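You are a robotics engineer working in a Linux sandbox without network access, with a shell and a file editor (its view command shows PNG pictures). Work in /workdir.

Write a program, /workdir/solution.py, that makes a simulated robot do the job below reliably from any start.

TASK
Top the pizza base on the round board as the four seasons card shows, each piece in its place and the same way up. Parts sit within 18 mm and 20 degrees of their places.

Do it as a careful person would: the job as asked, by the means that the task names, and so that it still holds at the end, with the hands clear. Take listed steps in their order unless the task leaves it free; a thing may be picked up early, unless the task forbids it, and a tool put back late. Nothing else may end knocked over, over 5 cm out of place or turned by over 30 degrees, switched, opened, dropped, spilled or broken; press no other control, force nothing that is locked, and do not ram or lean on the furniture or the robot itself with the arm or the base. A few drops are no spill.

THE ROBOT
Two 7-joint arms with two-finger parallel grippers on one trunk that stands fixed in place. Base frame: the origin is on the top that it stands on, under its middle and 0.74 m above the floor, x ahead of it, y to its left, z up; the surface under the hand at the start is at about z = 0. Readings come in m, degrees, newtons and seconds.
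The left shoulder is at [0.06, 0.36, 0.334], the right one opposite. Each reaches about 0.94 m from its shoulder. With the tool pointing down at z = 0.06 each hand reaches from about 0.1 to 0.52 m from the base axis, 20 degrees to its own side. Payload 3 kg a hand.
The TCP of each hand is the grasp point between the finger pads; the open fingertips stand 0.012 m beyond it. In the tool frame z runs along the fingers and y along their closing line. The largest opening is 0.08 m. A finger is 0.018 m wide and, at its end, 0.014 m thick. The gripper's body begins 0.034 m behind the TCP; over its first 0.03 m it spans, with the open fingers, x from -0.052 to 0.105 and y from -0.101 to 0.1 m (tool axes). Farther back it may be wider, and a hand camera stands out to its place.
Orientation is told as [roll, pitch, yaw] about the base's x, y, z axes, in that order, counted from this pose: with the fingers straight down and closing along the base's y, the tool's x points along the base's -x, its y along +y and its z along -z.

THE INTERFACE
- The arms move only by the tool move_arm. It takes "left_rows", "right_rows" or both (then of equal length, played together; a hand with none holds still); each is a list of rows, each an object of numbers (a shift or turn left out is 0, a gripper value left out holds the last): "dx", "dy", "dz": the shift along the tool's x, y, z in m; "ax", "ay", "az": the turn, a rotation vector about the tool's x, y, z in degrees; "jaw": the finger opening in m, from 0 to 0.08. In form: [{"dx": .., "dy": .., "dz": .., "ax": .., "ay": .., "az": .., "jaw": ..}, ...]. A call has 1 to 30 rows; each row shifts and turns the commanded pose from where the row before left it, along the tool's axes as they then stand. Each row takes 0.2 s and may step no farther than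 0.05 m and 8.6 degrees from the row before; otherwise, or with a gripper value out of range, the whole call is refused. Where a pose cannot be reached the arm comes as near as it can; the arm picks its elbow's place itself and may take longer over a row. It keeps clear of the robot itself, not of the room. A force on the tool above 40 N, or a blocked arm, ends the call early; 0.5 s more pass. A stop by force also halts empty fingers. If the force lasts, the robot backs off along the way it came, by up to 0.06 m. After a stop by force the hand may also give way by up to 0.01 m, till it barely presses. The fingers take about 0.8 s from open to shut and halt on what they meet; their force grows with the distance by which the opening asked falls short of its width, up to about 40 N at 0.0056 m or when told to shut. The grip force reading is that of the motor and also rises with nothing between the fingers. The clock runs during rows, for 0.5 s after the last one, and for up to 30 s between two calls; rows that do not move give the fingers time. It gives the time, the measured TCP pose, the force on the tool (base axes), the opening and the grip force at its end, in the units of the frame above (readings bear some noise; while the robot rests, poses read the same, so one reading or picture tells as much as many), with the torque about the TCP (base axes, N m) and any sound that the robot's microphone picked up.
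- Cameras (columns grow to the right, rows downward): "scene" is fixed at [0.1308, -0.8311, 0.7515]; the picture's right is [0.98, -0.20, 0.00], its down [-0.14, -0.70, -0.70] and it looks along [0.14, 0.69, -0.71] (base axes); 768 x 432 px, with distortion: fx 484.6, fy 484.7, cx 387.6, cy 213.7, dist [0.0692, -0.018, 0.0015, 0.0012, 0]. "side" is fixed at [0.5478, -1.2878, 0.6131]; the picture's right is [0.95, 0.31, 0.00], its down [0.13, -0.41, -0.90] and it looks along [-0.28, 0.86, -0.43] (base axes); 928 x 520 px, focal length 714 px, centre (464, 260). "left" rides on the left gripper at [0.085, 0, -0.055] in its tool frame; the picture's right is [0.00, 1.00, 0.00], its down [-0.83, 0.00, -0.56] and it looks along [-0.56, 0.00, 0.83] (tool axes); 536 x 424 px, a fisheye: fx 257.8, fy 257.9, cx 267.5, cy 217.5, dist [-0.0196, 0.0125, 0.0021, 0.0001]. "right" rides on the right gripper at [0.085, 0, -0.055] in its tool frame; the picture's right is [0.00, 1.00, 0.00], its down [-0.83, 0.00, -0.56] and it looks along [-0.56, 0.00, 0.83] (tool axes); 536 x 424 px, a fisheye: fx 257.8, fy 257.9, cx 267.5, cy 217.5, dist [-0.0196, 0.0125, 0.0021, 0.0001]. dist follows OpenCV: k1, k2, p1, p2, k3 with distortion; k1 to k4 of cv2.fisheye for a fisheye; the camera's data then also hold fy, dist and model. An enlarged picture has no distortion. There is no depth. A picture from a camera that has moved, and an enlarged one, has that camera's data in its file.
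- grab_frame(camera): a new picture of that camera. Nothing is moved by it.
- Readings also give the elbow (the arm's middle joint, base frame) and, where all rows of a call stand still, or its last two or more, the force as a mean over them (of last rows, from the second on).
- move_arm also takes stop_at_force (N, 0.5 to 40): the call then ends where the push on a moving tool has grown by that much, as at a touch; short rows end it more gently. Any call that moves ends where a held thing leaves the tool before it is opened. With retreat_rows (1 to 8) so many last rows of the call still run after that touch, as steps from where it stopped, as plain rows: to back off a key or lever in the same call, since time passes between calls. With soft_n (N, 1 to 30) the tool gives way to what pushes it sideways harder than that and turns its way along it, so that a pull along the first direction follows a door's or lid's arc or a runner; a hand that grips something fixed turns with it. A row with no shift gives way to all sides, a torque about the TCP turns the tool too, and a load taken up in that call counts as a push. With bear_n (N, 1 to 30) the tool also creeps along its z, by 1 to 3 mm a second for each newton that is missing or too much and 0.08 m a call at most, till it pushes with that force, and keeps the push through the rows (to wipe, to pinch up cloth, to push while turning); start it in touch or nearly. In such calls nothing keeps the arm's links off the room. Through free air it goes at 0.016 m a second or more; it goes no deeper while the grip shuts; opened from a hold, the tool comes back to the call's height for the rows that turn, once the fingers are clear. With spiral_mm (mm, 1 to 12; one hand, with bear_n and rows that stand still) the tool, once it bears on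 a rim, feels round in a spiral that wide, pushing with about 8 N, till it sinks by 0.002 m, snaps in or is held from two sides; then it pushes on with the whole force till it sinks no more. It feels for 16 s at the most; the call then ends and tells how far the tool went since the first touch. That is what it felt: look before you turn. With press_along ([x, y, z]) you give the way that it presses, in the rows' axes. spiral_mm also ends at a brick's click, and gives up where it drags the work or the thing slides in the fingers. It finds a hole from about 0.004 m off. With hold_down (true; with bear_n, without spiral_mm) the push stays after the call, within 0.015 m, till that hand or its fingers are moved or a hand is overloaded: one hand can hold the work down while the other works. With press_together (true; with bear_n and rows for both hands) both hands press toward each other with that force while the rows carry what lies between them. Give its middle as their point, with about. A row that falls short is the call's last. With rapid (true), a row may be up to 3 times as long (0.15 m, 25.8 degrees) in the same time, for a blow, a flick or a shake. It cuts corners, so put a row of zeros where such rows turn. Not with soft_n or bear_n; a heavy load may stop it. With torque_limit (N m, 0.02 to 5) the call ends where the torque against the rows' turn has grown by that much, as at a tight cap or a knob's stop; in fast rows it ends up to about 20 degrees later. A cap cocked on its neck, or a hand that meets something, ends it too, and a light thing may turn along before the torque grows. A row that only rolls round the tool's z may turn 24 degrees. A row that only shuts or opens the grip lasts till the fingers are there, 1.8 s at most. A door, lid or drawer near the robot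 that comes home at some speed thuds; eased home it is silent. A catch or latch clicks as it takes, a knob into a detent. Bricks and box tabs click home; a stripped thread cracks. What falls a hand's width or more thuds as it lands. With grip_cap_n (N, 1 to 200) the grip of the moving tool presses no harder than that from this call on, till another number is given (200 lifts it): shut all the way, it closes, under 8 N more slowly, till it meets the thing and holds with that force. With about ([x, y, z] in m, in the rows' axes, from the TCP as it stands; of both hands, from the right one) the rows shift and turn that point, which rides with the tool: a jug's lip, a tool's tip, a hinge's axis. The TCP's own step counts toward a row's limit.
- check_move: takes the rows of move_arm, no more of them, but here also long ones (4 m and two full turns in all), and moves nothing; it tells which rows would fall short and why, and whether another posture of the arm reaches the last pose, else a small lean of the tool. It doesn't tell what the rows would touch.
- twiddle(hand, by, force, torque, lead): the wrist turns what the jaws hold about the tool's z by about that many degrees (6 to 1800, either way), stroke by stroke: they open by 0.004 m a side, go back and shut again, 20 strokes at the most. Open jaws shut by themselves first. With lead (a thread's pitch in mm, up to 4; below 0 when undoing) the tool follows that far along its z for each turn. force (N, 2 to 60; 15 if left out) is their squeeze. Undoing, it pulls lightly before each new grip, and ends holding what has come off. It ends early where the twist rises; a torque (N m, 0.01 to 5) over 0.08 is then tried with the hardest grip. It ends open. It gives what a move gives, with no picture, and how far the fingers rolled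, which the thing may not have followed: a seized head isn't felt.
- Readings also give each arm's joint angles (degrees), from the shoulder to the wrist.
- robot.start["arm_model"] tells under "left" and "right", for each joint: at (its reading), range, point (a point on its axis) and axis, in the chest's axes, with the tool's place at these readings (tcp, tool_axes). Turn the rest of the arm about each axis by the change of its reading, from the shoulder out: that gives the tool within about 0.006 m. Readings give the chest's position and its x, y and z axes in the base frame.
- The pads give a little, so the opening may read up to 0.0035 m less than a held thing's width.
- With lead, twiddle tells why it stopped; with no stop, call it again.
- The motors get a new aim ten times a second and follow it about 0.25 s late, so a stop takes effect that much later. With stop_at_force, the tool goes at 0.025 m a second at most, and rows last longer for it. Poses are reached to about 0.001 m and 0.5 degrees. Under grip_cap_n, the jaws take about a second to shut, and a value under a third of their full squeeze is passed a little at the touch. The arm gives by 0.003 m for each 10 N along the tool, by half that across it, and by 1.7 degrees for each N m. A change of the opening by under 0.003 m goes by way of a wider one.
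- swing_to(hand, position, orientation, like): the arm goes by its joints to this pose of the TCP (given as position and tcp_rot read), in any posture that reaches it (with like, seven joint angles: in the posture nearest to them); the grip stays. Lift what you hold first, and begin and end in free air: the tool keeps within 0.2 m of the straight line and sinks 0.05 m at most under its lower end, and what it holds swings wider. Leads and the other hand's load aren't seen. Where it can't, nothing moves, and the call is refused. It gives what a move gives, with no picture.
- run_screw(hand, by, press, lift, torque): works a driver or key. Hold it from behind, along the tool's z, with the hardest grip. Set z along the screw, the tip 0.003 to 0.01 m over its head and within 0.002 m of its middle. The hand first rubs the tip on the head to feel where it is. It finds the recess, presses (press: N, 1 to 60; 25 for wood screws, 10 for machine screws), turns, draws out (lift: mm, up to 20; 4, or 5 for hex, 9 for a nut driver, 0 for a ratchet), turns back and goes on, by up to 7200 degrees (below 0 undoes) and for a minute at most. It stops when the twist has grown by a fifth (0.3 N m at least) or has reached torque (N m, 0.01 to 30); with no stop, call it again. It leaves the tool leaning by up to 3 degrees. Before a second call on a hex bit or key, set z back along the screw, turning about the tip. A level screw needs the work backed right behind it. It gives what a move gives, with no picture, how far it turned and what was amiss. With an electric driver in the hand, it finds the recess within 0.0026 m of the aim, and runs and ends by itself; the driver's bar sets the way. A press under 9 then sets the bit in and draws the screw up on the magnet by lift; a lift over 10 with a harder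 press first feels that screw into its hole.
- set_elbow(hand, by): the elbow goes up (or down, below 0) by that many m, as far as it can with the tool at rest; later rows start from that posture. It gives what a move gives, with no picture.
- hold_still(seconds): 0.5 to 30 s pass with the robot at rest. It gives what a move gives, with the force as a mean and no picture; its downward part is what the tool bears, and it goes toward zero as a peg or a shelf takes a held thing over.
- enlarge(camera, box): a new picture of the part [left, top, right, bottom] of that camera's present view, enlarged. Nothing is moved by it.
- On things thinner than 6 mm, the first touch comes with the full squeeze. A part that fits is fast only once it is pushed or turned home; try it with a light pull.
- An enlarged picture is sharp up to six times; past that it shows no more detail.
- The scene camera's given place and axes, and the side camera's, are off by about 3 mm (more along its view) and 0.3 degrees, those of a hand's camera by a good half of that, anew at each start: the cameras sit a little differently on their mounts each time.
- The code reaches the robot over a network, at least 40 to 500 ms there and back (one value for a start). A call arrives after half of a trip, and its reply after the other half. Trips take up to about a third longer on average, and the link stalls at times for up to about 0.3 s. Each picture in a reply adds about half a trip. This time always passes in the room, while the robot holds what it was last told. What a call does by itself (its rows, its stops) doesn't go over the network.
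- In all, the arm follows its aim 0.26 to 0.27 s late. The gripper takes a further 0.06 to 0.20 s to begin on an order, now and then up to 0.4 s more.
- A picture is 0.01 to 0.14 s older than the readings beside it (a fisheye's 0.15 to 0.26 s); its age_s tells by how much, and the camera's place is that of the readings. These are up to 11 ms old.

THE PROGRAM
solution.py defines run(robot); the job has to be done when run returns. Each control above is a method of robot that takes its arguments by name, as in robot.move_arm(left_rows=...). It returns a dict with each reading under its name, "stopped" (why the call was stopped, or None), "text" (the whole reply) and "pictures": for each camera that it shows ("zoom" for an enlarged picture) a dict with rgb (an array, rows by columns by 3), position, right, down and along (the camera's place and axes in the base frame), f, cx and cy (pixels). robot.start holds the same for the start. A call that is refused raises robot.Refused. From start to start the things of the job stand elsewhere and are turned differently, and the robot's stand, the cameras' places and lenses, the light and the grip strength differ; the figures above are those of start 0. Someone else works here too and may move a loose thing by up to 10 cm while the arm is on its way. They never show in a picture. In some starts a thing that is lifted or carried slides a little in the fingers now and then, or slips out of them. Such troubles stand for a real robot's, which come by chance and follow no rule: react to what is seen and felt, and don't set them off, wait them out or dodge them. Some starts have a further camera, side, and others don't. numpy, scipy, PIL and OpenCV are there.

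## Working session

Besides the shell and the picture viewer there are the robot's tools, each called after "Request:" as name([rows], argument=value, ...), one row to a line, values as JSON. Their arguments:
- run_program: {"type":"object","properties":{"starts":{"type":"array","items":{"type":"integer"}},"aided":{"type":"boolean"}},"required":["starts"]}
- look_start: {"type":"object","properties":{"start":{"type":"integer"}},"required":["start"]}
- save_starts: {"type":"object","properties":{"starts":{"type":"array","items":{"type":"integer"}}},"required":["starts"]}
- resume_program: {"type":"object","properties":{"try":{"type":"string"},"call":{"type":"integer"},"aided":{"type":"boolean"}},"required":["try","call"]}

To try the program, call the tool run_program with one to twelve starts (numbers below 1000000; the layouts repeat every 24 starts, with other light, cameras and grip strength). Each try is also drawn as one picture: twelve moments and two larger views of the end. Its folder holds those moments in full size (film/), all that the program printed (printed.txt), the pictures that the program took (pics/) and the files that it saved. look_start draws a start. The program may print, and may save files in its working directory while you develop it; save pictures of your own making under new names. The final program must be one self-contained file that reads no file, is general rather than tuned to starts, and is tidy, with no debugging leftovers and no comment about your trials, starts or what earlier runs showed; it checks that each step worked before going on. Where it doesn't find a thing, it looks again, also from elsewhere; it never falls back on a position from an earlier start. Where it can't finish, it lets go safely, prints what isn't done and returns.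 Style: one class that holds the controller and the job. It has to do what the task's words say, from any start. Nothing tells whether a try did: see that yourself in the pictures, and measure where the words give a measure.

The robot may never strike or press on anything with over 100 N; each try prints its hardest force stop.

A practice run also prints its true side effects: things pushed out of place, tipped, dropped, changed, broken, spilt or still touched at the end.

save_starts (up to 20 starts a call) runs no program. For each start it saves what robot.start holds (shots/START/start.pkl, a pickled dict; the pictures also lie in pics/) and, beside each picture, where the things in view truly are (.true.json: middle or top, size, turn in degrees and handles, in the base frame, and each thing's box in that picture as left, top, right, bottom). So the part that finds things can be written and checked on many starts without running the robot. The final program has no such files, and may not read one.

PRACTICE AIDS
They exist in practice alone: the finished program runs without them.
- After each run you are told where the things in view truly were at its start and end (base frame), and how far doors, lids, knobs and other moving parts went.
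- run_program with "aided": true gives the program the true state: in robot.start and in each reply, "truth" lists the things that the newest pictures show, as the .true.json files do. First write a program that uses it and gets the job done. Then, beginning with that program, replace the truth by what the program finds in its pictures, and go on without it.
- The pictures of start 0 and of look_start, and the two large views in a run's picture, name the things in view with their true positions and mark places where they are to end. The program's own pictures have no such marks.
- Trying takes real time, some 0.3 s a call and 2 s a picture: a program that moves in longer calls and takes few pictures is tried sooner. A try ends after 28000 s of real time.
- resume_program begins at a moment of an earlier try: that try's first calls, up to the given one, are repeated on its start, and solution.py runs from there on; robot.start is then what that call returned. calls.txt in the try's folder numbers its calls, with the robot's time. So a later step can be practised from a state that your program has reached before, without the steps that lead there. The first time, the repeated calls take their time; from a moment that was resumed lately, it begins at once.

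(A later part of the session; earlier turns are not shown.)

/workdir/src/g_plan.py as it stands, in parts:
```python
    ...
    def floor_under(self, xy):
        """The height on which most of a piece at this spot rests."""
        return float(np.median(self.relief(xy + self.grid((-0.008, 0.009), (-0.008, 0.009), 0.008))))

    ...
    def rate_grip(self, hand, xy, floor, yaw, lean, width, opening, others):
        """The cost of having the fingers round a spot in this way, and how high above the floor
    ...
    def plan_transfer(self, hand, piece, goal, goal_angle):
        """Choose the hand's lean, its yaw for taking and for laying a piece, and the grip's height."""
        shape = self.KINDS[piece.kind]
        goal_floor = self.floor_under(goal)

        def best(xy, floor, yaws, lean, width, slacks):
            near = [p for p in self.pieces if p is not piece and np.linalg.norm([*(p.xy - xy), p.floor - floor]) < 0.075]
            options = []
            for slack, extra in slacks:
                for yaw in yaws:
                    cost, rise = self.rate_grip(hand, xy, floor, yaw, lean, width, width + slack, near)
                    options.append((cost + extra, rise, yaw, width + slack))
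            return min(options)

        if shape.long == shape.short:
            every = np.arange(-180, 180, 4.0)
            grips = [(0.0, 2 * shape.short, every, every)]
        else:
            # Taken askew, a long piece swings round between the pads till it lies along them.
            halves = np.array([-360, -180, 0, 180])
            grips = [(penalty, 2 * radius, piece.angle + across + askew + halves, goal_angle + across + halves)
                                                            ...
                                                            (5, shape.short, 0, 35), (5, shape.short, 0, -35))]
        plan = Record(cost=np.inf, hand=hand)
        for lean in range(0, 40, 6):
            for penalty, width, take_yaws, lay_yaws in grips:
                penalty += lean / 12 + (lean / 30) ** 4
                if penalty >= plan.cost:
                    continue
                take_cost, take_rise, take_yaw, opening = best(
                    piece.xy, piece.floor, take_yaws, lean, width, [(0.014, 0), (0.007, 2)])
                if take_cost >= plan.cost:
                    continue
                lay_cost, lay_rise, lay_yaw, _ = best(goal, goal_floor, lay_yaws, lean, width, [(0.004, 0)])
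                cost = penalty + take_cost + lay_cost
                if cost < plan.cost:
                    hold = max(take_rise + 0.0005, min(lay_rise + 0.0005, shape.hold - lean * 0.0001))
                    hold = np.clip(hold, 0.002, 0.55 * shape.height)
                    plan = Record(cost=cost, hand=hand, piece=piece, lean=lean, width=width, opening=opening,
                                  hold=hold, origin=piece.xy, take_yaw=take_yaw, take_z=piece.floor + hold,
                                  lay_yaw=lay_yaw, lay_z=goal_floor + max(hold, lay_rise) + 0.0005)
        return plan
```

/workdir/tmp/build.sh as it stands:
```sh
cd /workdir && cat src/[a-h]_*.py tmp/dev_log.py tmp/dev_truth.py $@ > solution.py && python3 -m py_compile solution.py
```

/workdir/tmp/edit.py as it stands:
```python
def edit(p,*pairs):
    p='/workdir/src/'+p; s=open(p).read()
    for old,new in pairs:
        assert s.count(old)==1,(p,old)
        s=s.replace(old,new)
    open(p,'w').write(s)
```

```bash
cd /workdir/tmp; python3 - <<'EOF'
from edit import edit
edit('g_plan.py',
("""        goal_floor = self.floor_under(goal)

        def best(xy, floor, yaws, lean, width, slacks):
            near = [p for p in self.pieces if p is not piece and np.linalg.norm([*(p.xy - xy), p.floor - floor]) < 0.075]
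            options = []
            for slack, extra in slacks:
                for yaw in yaws:
                    cost, rise = self.rate_grip(hand, xy, floor, yaw, lean, width, width + slack, near)
                    options.append((cost + extra, rise, yaw, width + slack))
""","""        goal_floor, highest_hold = self.floor_under(goal), 0.55 * shape.height

        def best(xy, floor, yaws, lean, width, slacks, most_rise=np.inf):
            near = [other for other in self.pieces
                    if other is not piece and np.linalg.norm([*(other.xy - xy), other.floor - floor]) < 0.075]
            options = []
            for slack, extra in slacks:
                for yaw in yaws:
                    cost, rise = self.rate_grip(hand, xy, floor, yaw, lean, width, width + slack, near)
                    options.append((cost + extra + max(rise - most_rise, 0) * 8000, rise, yaw, width + slack))
"""),
("""[(0.014, 0), (0.007, 2)])""","""[(0.014, 0), (0.007, 2)], highest_hold)"""),
("""np.clip(hold, 0.002, 0.55 * shape.height)""","""np.clip(hold, 0.002, highest_hold)"""))
EOF
cd ..; sh tmp/build.sh; grep -n "^3[56][0-9] " runs/052_start244/log.txt | cut -c1-90 | sed -n 1,20p
```

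```text
846:350 grab_frame snap<snap<take<take {'camera': 'left'}
849:351 move_arm move<move<take<take t=2480.4 left rows=8 pos=[0.3437, -0.2453, 0.0375] ro
851:352 move_arm move<move<shut<take t=2483.1 left rows=1 pos=[0.3437, -0.2453, 0.0374] ro
853:353 move_arm move<move<go<travel t=2485.0 left rows=5 pos=[0.3588, -0.2516, 0.0727] ro
855:354 grab_frame snap<snap<view<look {'camera': 'left'}
858:355 move_arm move<move<go<travel t=2487.6 left rows=5 pos=[0.3885, -0.2623, 0.0595] ro
860:356 move_arm move<move<lower<lay t=2489.7 left rows=7 pos=[0.3872, -0.2654, 0.0394] ro
862:357 move_arm move<move<let_go<lay t=2490.9 left rows=1 pos=[0.3872, -0.2653, 0.0394] r
864:358 move_arm move<move<let_go<lay t=2492.3 left rows=3 pos=[0.3868, -0.2649, 0.0611] r
866:359 move_arm move<move<go<travel t=2494.0 left rows=5 pos=[0.3669, -0.2539, 0.1104] ro
868:360 grab_frame snap<snap<view<look {'camera': 'left'}
871:361 move_arm move<move<go<travel t=2499.5 left rows=16 pos=[0.4429, -0.0714, 0.1296] r
873:362 grab_frame snap<snap<view<measure_perch {'camera': 'left'}
876:363 move_arm move<move<go<travel t=2502.7 left rows=6 pos=[0.4407, -0.1594, 0.1314] ro
878:364 grab_frame snap<snap<view<measure_perch {'camera': 'left'}
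882:365 move_arm move<move<go<travel t=2507.6 left rows=13 pos=[0.4042, -0.1661, 0.1093] r
884:366 grab_frame snap<snap<view<look {'camera': 'left'}
887:367 move_arm move<move<go<travel t=2513.0 left rows=13 pos=[0.3705, -0.2364, 0.1104] r
889:368 grab_frame snap<snap<view<look {'camera': 'left'}
893:369 move_arm move<move<go<travel t=2516.6 left rows=6 pos=[0.3282, -0.2736, 0.0642] ro
```

```bash
cd /workdir; sh tmp/build.sh tmp/probe_drop.py
```

```text
(no output)
```

Request:
run_program(starts=[252,253,254,255,256,257,258,259], aided=true)

```text
start 252: the program ran to its end; ended at 947 s after 496 calls; force stops 0; side effects: none; picture: runs/053_start252/film.png
truly, at the start (base frame, m): mozzarella slice middle [0.249, -0.457, 0.015], turned -89.0 degrees; sausage slice middle [0.315, -0.456, 0.014], turned -52.0 degrees; sausage slice middle [0.381, -0.455, 0.014], turned -15.0 degrees; sausage slice middle [0.447, -0.453, 0.014], turned 22.0 degrees; mozzarella slice middle [0.226, 0.095, 0.015], turned -32.0 degrees; black olive middle [0.292, 0.093, 0.017], turned 5.0 degrees; black olive middle [0.358, 0.091, 0.017], turned 42.0 degrees; black olive middle [0.424, 0.088, 0.017], turned 79.0 degrees; mozzarella slice middle [0.221, 0.031, 0.015], turned 28.0 degrees; mushroom cap middle [0.287, 0.029, 0.016], turned 65.0 degrees; mushroom cap middle [0.353, 0.027, 0.016], turned 102.0 degrees; mushroom cap middle [0.419, 0.025, 0.016], turned 139.0 degrees; mozzarella slice middle [0.25, -0.393, 0.015], turned 91.0 degrees; tomato half middle [0.316, -0.392, 0.016], turned 128.0 degrees; tomato half middle [0.382, -0.391, 0.016], turned 165.0 degrees; tomato half middle [0.448, -0.389, 0.016], turned -158.0 degrees
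truly, at the end (base frame, m): mozzarella slice middle [0.324, -0.215, 0.027], turned -50.0 degrees; sausage slice middle [0.442, -0.21, 0.026], turned -31.0 degrees; sausage slice middle [0.389, -0.275, 0.026], turned 72.0 degrees; sausage slice middle [0.422, -0.247, 0.026], turned -13.0 degrees; mozzarella slice middle [0.389, -0.155, 0.027], turned -28.0 degrees; black olive middle [0.441, -0.161, 0.029], turned -88.0 degrees; black olive middle [0.382, -0.1, 0.029], turned -91.0 degrees; black olive middle [0.42, -0.123, 0.029], turned -90.0 degrees; mozzarella slice middle [0.326, -0.154, 0.027], turned 28.0 degrees; mushroom cap middle [0.293, -0.123, 0.028], turned 30.0 degrees; mushroom cap middle [0.33, -0.098, 0.028], turned 4.0 degrees; mushroom cap middle [0.266, -0.16, 0.028], turned 154.0 degrees; mozzarella slice middle [0.39, -0.215, 0.027], turned 50.0 degrees; tomato half middle [0.291, -0.25, 0.028], turned 156.0 degrees; tomato half middle [0.328, -0.269, 0.028], turned 178.0 degrees; tomato half middle [0.268, -0.207, 0.028], turned -157.0 degrees
Setback: the mozzarella slipped from the fingers.
Setback: the mozzarella slipped from the fingers.
Setback: the mozzarella slipped from the fingers.
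Setback: the mozzarella slipped from the fingers.
Setback: the mozzarella slipped from the fingers.
Setback: the sausage slipped from the fingers.
Setback: the sausage is no longer under the hand.
Setback: the sausage is no longer under the hand.
Setback: the sausage is no longer under the hand.
Setback: the olive slipped from the fingers.
Setback: the olive slipped from the fingers.
All 16 pieces lie in their places.

start 253: the program ran to its end; ended at 958 s after 448 calls; force stops 0; side effects: none; picture: runs/053_start253/film.png
truly, at the start (base frame, m): mozzarella slice middle [0.268, -0.465, 0.015], turned -89.0 degrees; sausage slice middle [0.334, -0.464, 0.014], turned -52.0 degrees; sausage slice middle [0.4, -0.463, 0.014], turned -15.0 degrees; sausage slice middle [0.466, -0.463, 0.014], turned 22.0 degrees; mozzarella slice middle [0.279, 0.104, 0.015], turned -29.0 degrees; black olive middle [0.345, 0.105, 0.017], turned 8.0 degrees; black olive middle [0.411, 0.107, 0.017], turned 45.0 degrees; black olive middle [0.477, 0.109, 0.017], turned 82.0 degrees; mozzarella slice middle [0.278, 0.04, 0.015], turned 31.0 degrees; mushroom cap middle [0.344, 0.041, 0.016], turned 68.0 degrees; mushroom cap middle [0.41, 0.043, 0.016], turned 105.0 degrees; mushroom cap middle [0.476, 0.045, 0.016], turned 142.0 degrees; mozzarella slice middle [0.27, -0.401, 0.015], turned 91.0 degrees; tomato half middle [0.336, -0.4, 0.016], turned 128.0 degrees; tomato half middle [0.402, -0.399, 0.016], turned 165.0 degrees; tomato half middle [0.468, -0.399, 0.016], turned -158.0 degrees
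truly, at the end (base frame, m): mozzarella slice middle [0.389, -0.217, 0.027], turned -134.0 degrees; sausage slice middle [0.382, -0.27, 0.026], turned 67.0 degrees; sausage slice middle [0.422, -0.25, 0.026], turned -51.0 degrees; sausage slice middle [0.444, -0.212, 0.026], turned 38.0 degrees; mozzarella slice middle [0.388, -0.153, 0.027], turned -29.0 degrees; black olive middle [0.384, -0.098, 0.029], turned -92.0 degrees; black olive middle [0.421, -0.12, 0.029], turned -90.0 degrees; black olive middle [0.443, -0.159, 0.029], turned 89.0 degrees; mozzarella slice middle [0.324, -0.153, 0.027], turned 31.0 degrees; mushroom cap middle [0.292, -0.122, 0.028], turned 67.0 degrees; mushroom cap middle [0.331, -0.094, 0.028], turned 6.0 degrees; mushroom cap middle [0.268, -0.161, 0.028], turned 160.0 degrees; mozzarella slice middle [0.325, -0.218, 0.027], turned 59.0 degrees; tomato half middle [0.333, -0.273, 0.028], turned 124.0 degrees; tomato half middle [0.293, -0.249, 0.028], turned -153.0 degrees; tomato half middle [0.27, -0.212, 0.028], turned -162.0 degrees
Setback: the sausage slipped from the fingers.
Setback: the olive slipped from the fingers.
Setback: the olive slipped from the fingers.
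Setback: the mushroom slipped from the fingers.
Setback: the tomato slipped from the fingers.
Setback: the tomato is no longer under the hand.
All 16 pieces lie in their places.

start 254: the program ran to its end; ended at 1340 s after 748 calls; force stops 0; side effects: none; picture: runs/053_start254/film.png
truly, at the start (base frame, m): mozzarella slice middle [0.24, -0.459, 0.015], turned -98.0 degrees; sausage slice middle [0.306, -0.468, 0.014], turned -61.0 degrees; sausage slice middle [0.371, -0.476, 0.014], turned -24.0 degrees; sausage slice middle [0.436, -0.485, 0.014], turned 13.0 degrees; mozzarella slice middle [0.215, 0.104, 0.015], turned -35.0 degrees; black olive middle [0.281, 0.098, 0.017], turned 2.0 degrees; black olive middle [0.346, 0.092, 0.017], turned 39.0 degrees; black olive middle [0.412, 0.086, 0.017], turned 76.0 degrees; mozzarella slice middle [0.206, 0.041, 0.015], turned 25.0 degrees; mushroom cap middle [0.272, 0.035, 0.016], turned 62.0 degrees; mushroom cap middle [0.338, 0.029, 0.016], turned 99.0 degrees; mushroom cap middle [0.403, 0.023, 0.016], turned 136.0 degrees; mozzarella slice middle [0.252, -0.396, 0.015], turned 82.0 degrees; tomato half middle [0.317, -0.405, 0.016], turned 119.0 degrees; tomato half middle [0.383, -0.413, 0.016], turned 156.0 degrees; tomato half middle [0.448, -0.422, 0.016], turned -167.0 degrees
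truly, at the end (base frame, m): mozzarella slice middle [0.391, -0.216, 0.027], turned 52.0 degrees; sausage slice middle [0.386, -0.27, 0.026], turned 15.0 degrees; sausage slice middle [0.42, -0.251, 0.026], turned 117.0 degrees; sausage slice middle [0.447, -0.21, 0.026], turned -15.0 degrees; mozzarella slice middle [0.388, -0.151, 0.027], turned -17.0 degrees; black olive middle [0.385, -0.099, 0.029], turned -91.0 degrees; black olive middle [0.422, -0.12, 0.029], turned 87.0 degrees; black olive middle [0.442, -0.16, 0.029], turned 88.0 degrees; mozzarella slice middle [0.323, -0.154, 0.027], turned 43.0 degrees; mushroom cap middle [0.293, -0.122, 0.028], turned 24.0 degrees; mushroom cap middle [0.329, -0.093, 0.028], turned 0.0 degrees; mushroom cap middle [0.268, -0.156, 0.028], turned 157.0 degrees; mozzarella slice middle [0.322, -0.216, 0.027], turned 50.0 degrees; tomato half middle [0.292, -0.249, 0.028], turned 107.0 degrees; tomato half middle [0.328, -0.272, 0.028], turned 163.0 degrees; tomato half middle [0.268, -0.211, 0.028], turned -172.0 degrees
Setback: the mozzarella slipped from the fingers.
Setback: the mozzarella slipped from the fingers.
Setback: the mozzarella is not where it was seen.
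Setback: the mozzarella is not where it was seen.
Setback: the mozzarella is not where it was seen.
Setback: the mozzarella is not where it was seen.
Setback: the mozzarella slipped from the fingers.
Setback: the sausage is no longer under the hand.
Setback: the sausage slipped from the fingers.
Setback: the olive slipped from the fingers.
Setback: the fingers did not close well on the olive.
Setback: the olive is not where it was seen.
Setback: the olive is not where it was seen.
Setback: the olive is not where it was seen.
Setback: the fingers met something above the olive.
Setback: the olive is not where it was seen.
Setback: the olive is not where it was seen.
Setback: the olive is not where it was seen.
Setback: the olive is not where it was seen.
Setback: the fingers met something above the olive.
Setback: the mushroom slipped from the fingers.
Setback: the mushroom slipped from the fingers.
Setback: the tomato slipped from the fingers.
All 16 pieces lie in their places.

start 255: the program ran to its end; ended at 796 s after 448 calls; force stops 0; side effects: none; picture: runs/053_start255/film.png
truly, at the start (base frame, m): mozzarella slice middle [0.243, -0.457, 0.015], turned -97.0 degrees; sausage slice middle [0.309, -0.465, 0.014], turned -60.0 degrees; sausage slice middle [0.374, -0.472, 0.014], turned -23.0 degrees; sausage slice middle [0.44, -0.48, 0.014], turned 14.0 degrees; mozzarella slice middle [0.26, 0.104, 0.015], turned -31.0 degrees; black olive middle [0.326, 0.102, 0.017], turned 6.0 degrees; black olive middle [0.392, 0.101, 0.017], turned 43.0 degrees; black olive middle [0.458, 0.099, 0.017], turned 80.0 degrees; mozzarella slice middle [0.256, 0.04, 0.015], turned 29.0 degrees; mushroom cap middle [0.322, 0.038, 0.016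], turned 66.0 degrees; mushroom cap middle [0.388, 0.037, 0.016], turned 103.0 degrees; mushroom cap middle [0.454, 0.035, 0.016], turned 140.0 degrees; mozzarella slice middle [0.254, -0.394, 0.015], turned 83.0 degrees; tomato half middle [0.319, -0.402, 0.016], turned 120.0 degrees; tomato half middle [0.385, -0.409, 0.016], turned 157.0 degrees; tomato half middle [0.45, -0.417, 0.016], turned -166.0 degrees
truly, at the end (base frame, m): mozzarella slice middle [0.39, -0.217, 0.027], turned 136.0 degrees; sausage slice middle [0.386, -0.27, 0.026], turned 21.0 degrees; sausage slice middle [0.423, -0.246, 0.026], turned -58.0 degrees; sausage slice middle [0.441, -0.208, 0.026], turned 46.0 degrees; mozzarella slice middle [0.39, -0.148, 0.027], turned -7.0 degrees; black olive middle [0.443, -0.155, 0.029], turned 92.0 degrees; black olive middle [0.384, -0.096, 0.029], turned -90.0 degrees; black olive middle [0.42, -0.12, 0.029], turned 93.0 degrees; mozzarella slice middle [0.325, -0.151, 0.027], turned 55.0 degrees; mushroom cap middle [0.293, -0.121, 0.028], turned 31.0 degrees; mushroom cap middle [0.33, -0.093, 0.028], turned 8.0 degrees; mushroom cap middle [0.271, -0.158, 0.028], turned 158.0 degrees; mozzarella slice middle [0.324, -0.217, 0.027], turned 52.0 degrees; tomato half middle [0.293, -0.253, 0.028], turned 153.0 degrees; tomato half middle [0.329, -0.265, 0.028], turned 129.0 degrees; tomato half middle [0.269, -0.209, 0.028], turned -166.0 degrees
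Setback: the mozzarella is no longer under the hand.
Setback: the mozzarella slipped from the fingers.
Setback: the mozzarella slipped from the fingers.
Setback: the mozzarella slipped from the fingers.
Setback: the sausage slipped from the fingers.
Setback: the tomato slipped from the fingers.
Setback: the fingers met something above the tomato.
Setback: the mozzarella slipped from the fingers.
All 16 pieces lie in their places.

start 256: the program ran to its end; ended at 922 s after 442 calls; force stops 1, the hardest at 40 N; side effects: none; picture: runs/053_start256/film.png
truly, at the start (base frame, m): mozzarella slice middle [0.24, -0.456, 0.015], turned -96.0 degrees; sausage slice middle [0.306, -0.463, 0.014], turned -59.0 degrees; sausage slice middle [0.372, -0.47, 0.014], turned -22.0 degrees; sausage slice middle [0.437, -0.477, 0.014], turned 15.0 degrees; mozzarella slice middle [0.254, 0.114, 0.015], turned -34.0 degrees; black olive middle [0.32, 0.11, 0.017], turned 3.0 degrees; black olive middle [0.386, 0.106, 0.017], turned 40.0 degrees; black olive middle [0.452, 0.102, 0.017], turned 77.0 degrees; mozzarella slice middle [0.247, 0.05, 0.015], turned 26.0 degrees; mushroom cap middle [0.313, 0.046, 0.016], turned 63.0 degrees; mushroom cap middle [0.379, 0.042, 0.016], turned 100.0 degrees; mushroom cap middle [0.445, 0.038, 0.016], turned 137.0 degrees; mozzarella slice middle [0.25, -0.393, 0.015], turned 84.0 degrees; tomato half middle [0.316, -0.4, 0.016], turned 121.0 degrees; tomato half middle [0.381, -0.406, 0.016], turned 158.0 degrees; tomato half middle [0.447, -0.413, 0.016], turned -165.0 degrees
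truly, at the end (base frame, m): mozzarella slice middle [0.395, -0.219, 0.027], turned -141.0 degrees; sausage slice middle [0.387, -0.273, 0.026], turned 21.0 degrees; sausage slice middle [0.425, -0.249, 0.026], turned -58.0 degrees; sausage slice middle [0.443, -0.21, 0.026], turned 96.0 degrees; mozzarella slice middle [0.389, -0.156, 0.027], turned -4.0 degrees; black olive middle [0.442, -0.16, 0.029], turned -90.0 degrees; black olive middle [0.382, -0.098, 0.029], turned -88.0 degrees; black olive middle [0.418, -0.123, 0.029], turned -91.0 degrees; mozzarella slice middle [0.326, -0.155, 0.027], turned 27.0 degrees; mushroom cap middle [0.329, -0.099, 0.028], turned -15.0 degrees; mushroom cap middle [0.291, -0.122, 0.028], turned 65.0 degrees; mushroom cap middle [0.27, -0.159, 0.028], turned 154.0 degrees; mozzarella slice middle [0.325, -0.216, 0.027], turned -59.0 degrees; tomato half middle [0.29, -0.25, 0.028], turned 33.0 degrees; tomato half middle [0.332, -0.267, 0.028], turned 178.0 degrees; tomato half middle [0.272, -0.21, 0.028], turned -177.0 degrees
Setback: the mozzarella slipped from the fingers.
Setback: the sausage slipped from the fingers.
Setback: the olive slipped from the fingers.
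Setback: the olive slipped from the fingers.
Setback: the mushroom slipped from the fingers.
Setback: the mushroom is no longer under the hand.
Setback: the mushroom is no longer under the hand.
Setback: the mushroom is no longer under the hand.
Setback: the tomato slipped from the fingers.
Setback: the mushroom is no longer under the hand.
All 16 pieces lie in their places.

start 257: the program ran to its end; ended at 1571 s after 771 calls; force stops 0; side effects: none; picture: runs/053_start257/film.png
truly, at the start (base frame, m): mozzarella slice middle [0.242, -0.465, 0.015], turned -88.0 degrees; sausage slice middle [0.308, -0.463, 0.014], turned -51.0 degrees; sausage slice middle [0.374, -0.461, 0.014], turned -14.0 degrees; sausage slice middle [0.44, -0.459, 0.014], turned 23.0 degrees; mozzarella slice middle [0.19, 0.116, 0.015], turned -33.0 degrees; black olive middle [0.256, 0.112, 0.017], turned 4.0 degrees; black olive middle [0.322, 0.109, 0.017], turned 41.0 degrees; black olive middle [0.388, 0.105, 0.017], turned 78.0 degrees; mozzarella slice middle [0.183, 0.052, 0.015], turned 27.0 degrees; mushroom cap middle [0.249, 0.049, 0.016], turned 64.0 degrees; mushroom cap middle [0.315, 0.045, 0.016], turned 101.0 degrees; mushroom cap middle [0.381, 0.041, 0.016], turned 138.0 degrees; mozzarella slice middle [0.243, -0.401, 0.015], turned 92.0 degrees; tomato half middle [0.309, -0.399, 0.016], turned 129.0 degrees; tomato half middle [0.375, -0.397, 0.016], turned 166.0 degrees; tomato half middle [0.441, -0.395, 0.016], turned -157.0 degrees
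truly, at the end (base frame, m): mozzarella slice middle [0.328, -0.228, 0.027], turned -45.0 degrees; sausage slice middle [0.392, -0.282, 0.026], turned -21.0 degrees; sausage slice middle [0.446, -0.267, 0.033], turned -14.0 degrees; sausage slice middle [0.428, -0.252, 0.026], turned -7.0 degrees; mozzarella slice middle [0.397, -0.164, 0.027], turned -39.0 degrees; black olive middle [0.456, -0.167, 0.029], turned -92.0 degrees; black olive middle [0.396, -0.106, 0.029], turned -94.0 degrees; black olive middle [0.435, -0.136, 0.029], turned 85.0 degrees; mozzarella slice middle [0.335, -0.163, 0.027], turned 54.0 degrees; mushroom cap middle [0.277, -0.167, 0.028], turned 79.0 degrees; mushroom cap middle [0.307, -0.128, 0.028], turned 61.0 degrees; mushroom cap middle [0.341, -0.105, 0.028], turned 31.0 degrees; mozzarella slice middle [0.397, -0.229, 0.027], turned 75.0 degrees; tomato half middle [0.302, -0.257, 0.028], turned 157.0 degrees; tomato half middle [0.338, -0.28, 0.028], turned -155.0 degrees; tomato half middle [0.278, -0.219, 0.028], turned -160.0 degrees
Setback: the mozzarella slipped from the fingers.
Setback: the mozzarella slipped from the fingers.
Setback: the mozzarella slipped from the fingers.
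Setback: the sausage slipped from the fingers.
Setback: the sausage slipped from the fingers.
Setback: something is in the way of the sausage.
Setback: the fingers met something above the sausage.
Setback: the sausage is no longer under the hand.
Setback: the sausage is no longer under the hand.
Setback: the sausage slipped from the fingers.
Setback: the fingers met something above the sausage.
Setback: the olive slipped from the fingers.
Setback: the olive slipped from the fingers.
Setback: the olive slipped from the fingers.
Setback: the olive slipped from the fingers.
Setback: the tomato slipped from the fingers.
Setback: the tomato slipped from the fingers.
Not done: places still lack sausage.

start 258: the program ran to its end; ended at 903 s after 472 calls; force stops 0; side effects: none; picture: runs/053_start258/film.png
truly, at the start (base frame, m): mozzarella slice middle [0.229, -0.481, 0.015], turned -88.0 degrees; sausage slice middle [0.295, -0.479, 0.014], turned -51.0 degrees; sausage slice middle [0.361, -0.477, 0.014], turned -14.0 degrees; sausage slice middle [0.427, -0.474, 0.014], turned 23.0 degrees; mozzarella slice middle [0.225, 0.114, 0.015], turned -35.0 degrees; black olive middle [0.291, 0.108, 0.017], turned 2.0 degrees; black olive middle [0.356, 0.102, 0.017], turned 39.0 degrees; black olive middle [0.422, 0.096, 0.017], turned 76.0 degrees; mozzarella slice middle [0.216, 0.05, 0.015], turned 25.0 degrees; mushroom cap middle [0.282, 0.044, 0.016], turned 62.0 degrees; mushroom cap middle [0.347, 0.038, 0.016], turned 99.0 degrees; mushroom cap middle [0.413, 0.032, 0.016], turned 136.0 degrees; mozzarella slice middle [0.23, -0.417, 0.015], turned 92.0 degrees; tomato half middle [0.296, -0.415, 0.016], turned 129.0 degrees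; tomato half middle [0.362, -0.413, 0.016], turned 166.0 degrees; tomato half middle [0.428, -0.41, 0.016], turned -157.0 degrees
truly, at the end (base frame, m): mozzarella slice middle [0.391, -0.226, 0.027], turned -108.0 degrees; sausage slice middle [0.448, -0.218, 0.026], turned -20.0 degrees; sausage slice middle [0.389, -0.278, 0.026], turned 66.0 degrees; sausage slice middle [0.422, -0.253, 0.026], turned -20.0 degrees; mozzarella slice middle [0.391, -0.158, 0.027], turned 94.0 degrees; black olive middle [0.444, -0.161, 0.029], turned -88.0 degrees; black olive middle [0.385, -0.1, 0.029], turned -92.0 degrees; black olive middle [0.422, -0.125, 0.029], turned 89.0 degrees; mozzarella slice middle [0.325, -0.152, 0.027], turned 104.0 degrees; mushroom cap middle [0.331, -0.105, 0.028], turned 87.0 degrees; mushroom cap middle [0.296, -0.131, 0.028], turned -63.0 degrees; mushroom cap middle [0.271, -0.166, 0.028], turned 144.0 degrees; mozzarella slice middle [0.32, -0.225, 0.027], turned 69.0 degrees; tomato half middle [0.289, -0.262, 0.028], turned 170.0 degrees; tomato half middle [0.333, -0.282, 0.028], turned 178.0 degrees; tomato half middle [0.266, -0.222, 0.028], turned -132.0 degrees
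Setback: the mozzarella slipped from the fingers.
Setback: the fingers did not close well on the mozzarella.
Setback: the mozzarella slipped from the fingers.
Setback: the mozzarella slipped from the fingers.
Setback: the mozzarella slipped from the fingers.
Setback: the olive slipped from the fingers.
Setback: the mushroom slipped from the fingers.
Setback: the mushroom is no longer under the hand.
Setback: the mushroom slipped from the fingers.
Setback: the tomato slipped from the fingers.
All 16 pieces lie in their places.

start 259: the program ran to its end; ended at 1338 s after 580 calls; force stops 0; side effects: none; picture: runs/053_start259/film.png
truly, at the start (base frame, m): mozzarella slice middle [0.243, -0.456, 0.015], turned -94.0 degrees; sausage slice middle [0.309, -0.461, 0.014], turned -57.0 degrees; sausage slice middle [0.375, -0.465, 0.014], turned -20.0 degrees; sausage slice middle [0.441, -0.469, 0.014], turned 17.0 degrees; mozzarella slice middle [0.25, 0.12, 0.015], turned -31.0 degrees; black olive middle [0.316, 0.119, 0.017], turned 6.0 degrees; black olive middle [0.382, 0.117, 0.017], turned 43.0 degrees; black olive middle [0.448, 0.116, 0.017], turned 80.0 degrees; mozzarella slice middle [0.246, 0.056, 0.015], turned 29.0 degrees; mushroom cap middle [0.312, 0.055, 0.016], turned 66.0 degrees; mushroom cap middle [0.378, 0.054, 0.016], turned 103.0 degrees; mushroom cap middle [0.444, 0.052, 0.016], turned 140.0 degrees; mozzarella slice middle [0.25, -0.393, 0.015], turned 86.0 degrees; tomato half middle [0.316, -0.397, 0.016], turned 123.0 degrees; tomato half middle [0.382, -0.401, 0.016], turned 160.0 degrees; tomato half middle [0.448, -0.405, 0.016], turned -163.0 degrees
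truly, at the end (base frame, m): mozzarella slice middle [0.39, -0.218, 0.027], turned -115.0 degrees; sausage slice middle [0.442, -0.214, 0.026], turned 147.0 degrees; sausage slice middle [0.418, -0.254, 0.026], turned -62.0 degrees; sausage slice middle [0.385, -0.272, 0.026], turned 97.0 degrees; mozzarella slice middle [0.39, -0.156, 0.027], turned -80.0 degrees; black olive middle [0.441, -0.16, 0.029], turned -87.0 degrees; black olive middle [0.378, -0.103, 0.029], turned -88.0 degrees; black olive middle [0.419, -0.121, 0.029], turned 90.0 degrees; mozzarella slice middle [0.324, -0.155, 0.027], turned 29.0 degrees; mushroom cap middle [0.294, -0.126, 0.028], turned -4.0 degrees; mushroom cap middle [0.328, -0.097, 0.028], turned 8.0 degrees; mushroom cap middle [0.265, -0.161, 0.028], turned -75.0 degrees; mozzarella slice middle [0.324, -0.218, 0.027], turned 75.0 degrees; tomato half middle [0.295, -0.246, 0.028], turned 108.0 degrees; tomato half middle [0.331, -0.27, 0.028], turned 169.0 degrees; tomato half middle [0.27, -0.21, 0.028], turned -163.0 degrees
Setback: the mozzarella slipped from the fingers.
Setback: the sausage slipped from the fingers.
Setback: the mushroom slipped from the fingers.
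Setback: the mushroom slipped from the fingers.
Setback: the tomato slipped from the fingers.
All 16 pieces lie in their places.
```

```bash
cd /workdir; grep -B4 -A3 "STOP" runs/053_start256/log.txt | grep -B4 -A3 -E "STOP.*(40|overload|above)" | grep -v RESID | sed -e 's/ q=\[[^]]*\]//' | cut -c1-380 | head -12; cp -r src tmp/src_053; cat src/[a-h]_*.py > solution.py; python3 -m pyflakes solution.py 2>&1 | head; awk 'length>120{print FILENAME": "FNR": "length}' solution.py; wc -l solution.py
```

```text
105 grab_frame snap<snap<take<take {'camera': 'left'}
   picture 28
   sees mozz(252,113)
106 move_arm move<move<move<take t=217.2 left rows=10 pos=[0.2526, 0.1124, 0.0204] rot=[-0.2, 0.1, -28.2] F=[0.4, -0.9, -0.3] gap=0.0504 g=0.0 {'stop_at_force': 3} STOP stopped in row 10 (left hand): the force on the tool passed its limit at 40 N (the readings are from after the stop); the commanded pose is now the measured one
107 move_arm move<move<move<take t=218.3 left rows=1 pos=[0.2524, 0.1127, 0.0218] rot=[-0.2, 0.1, -28.1] F=[0.5, 0.0, 0.5] gap=0.0504 g=0.0 {}
python3.13: No module named pyflakes
1152 solution.py
```

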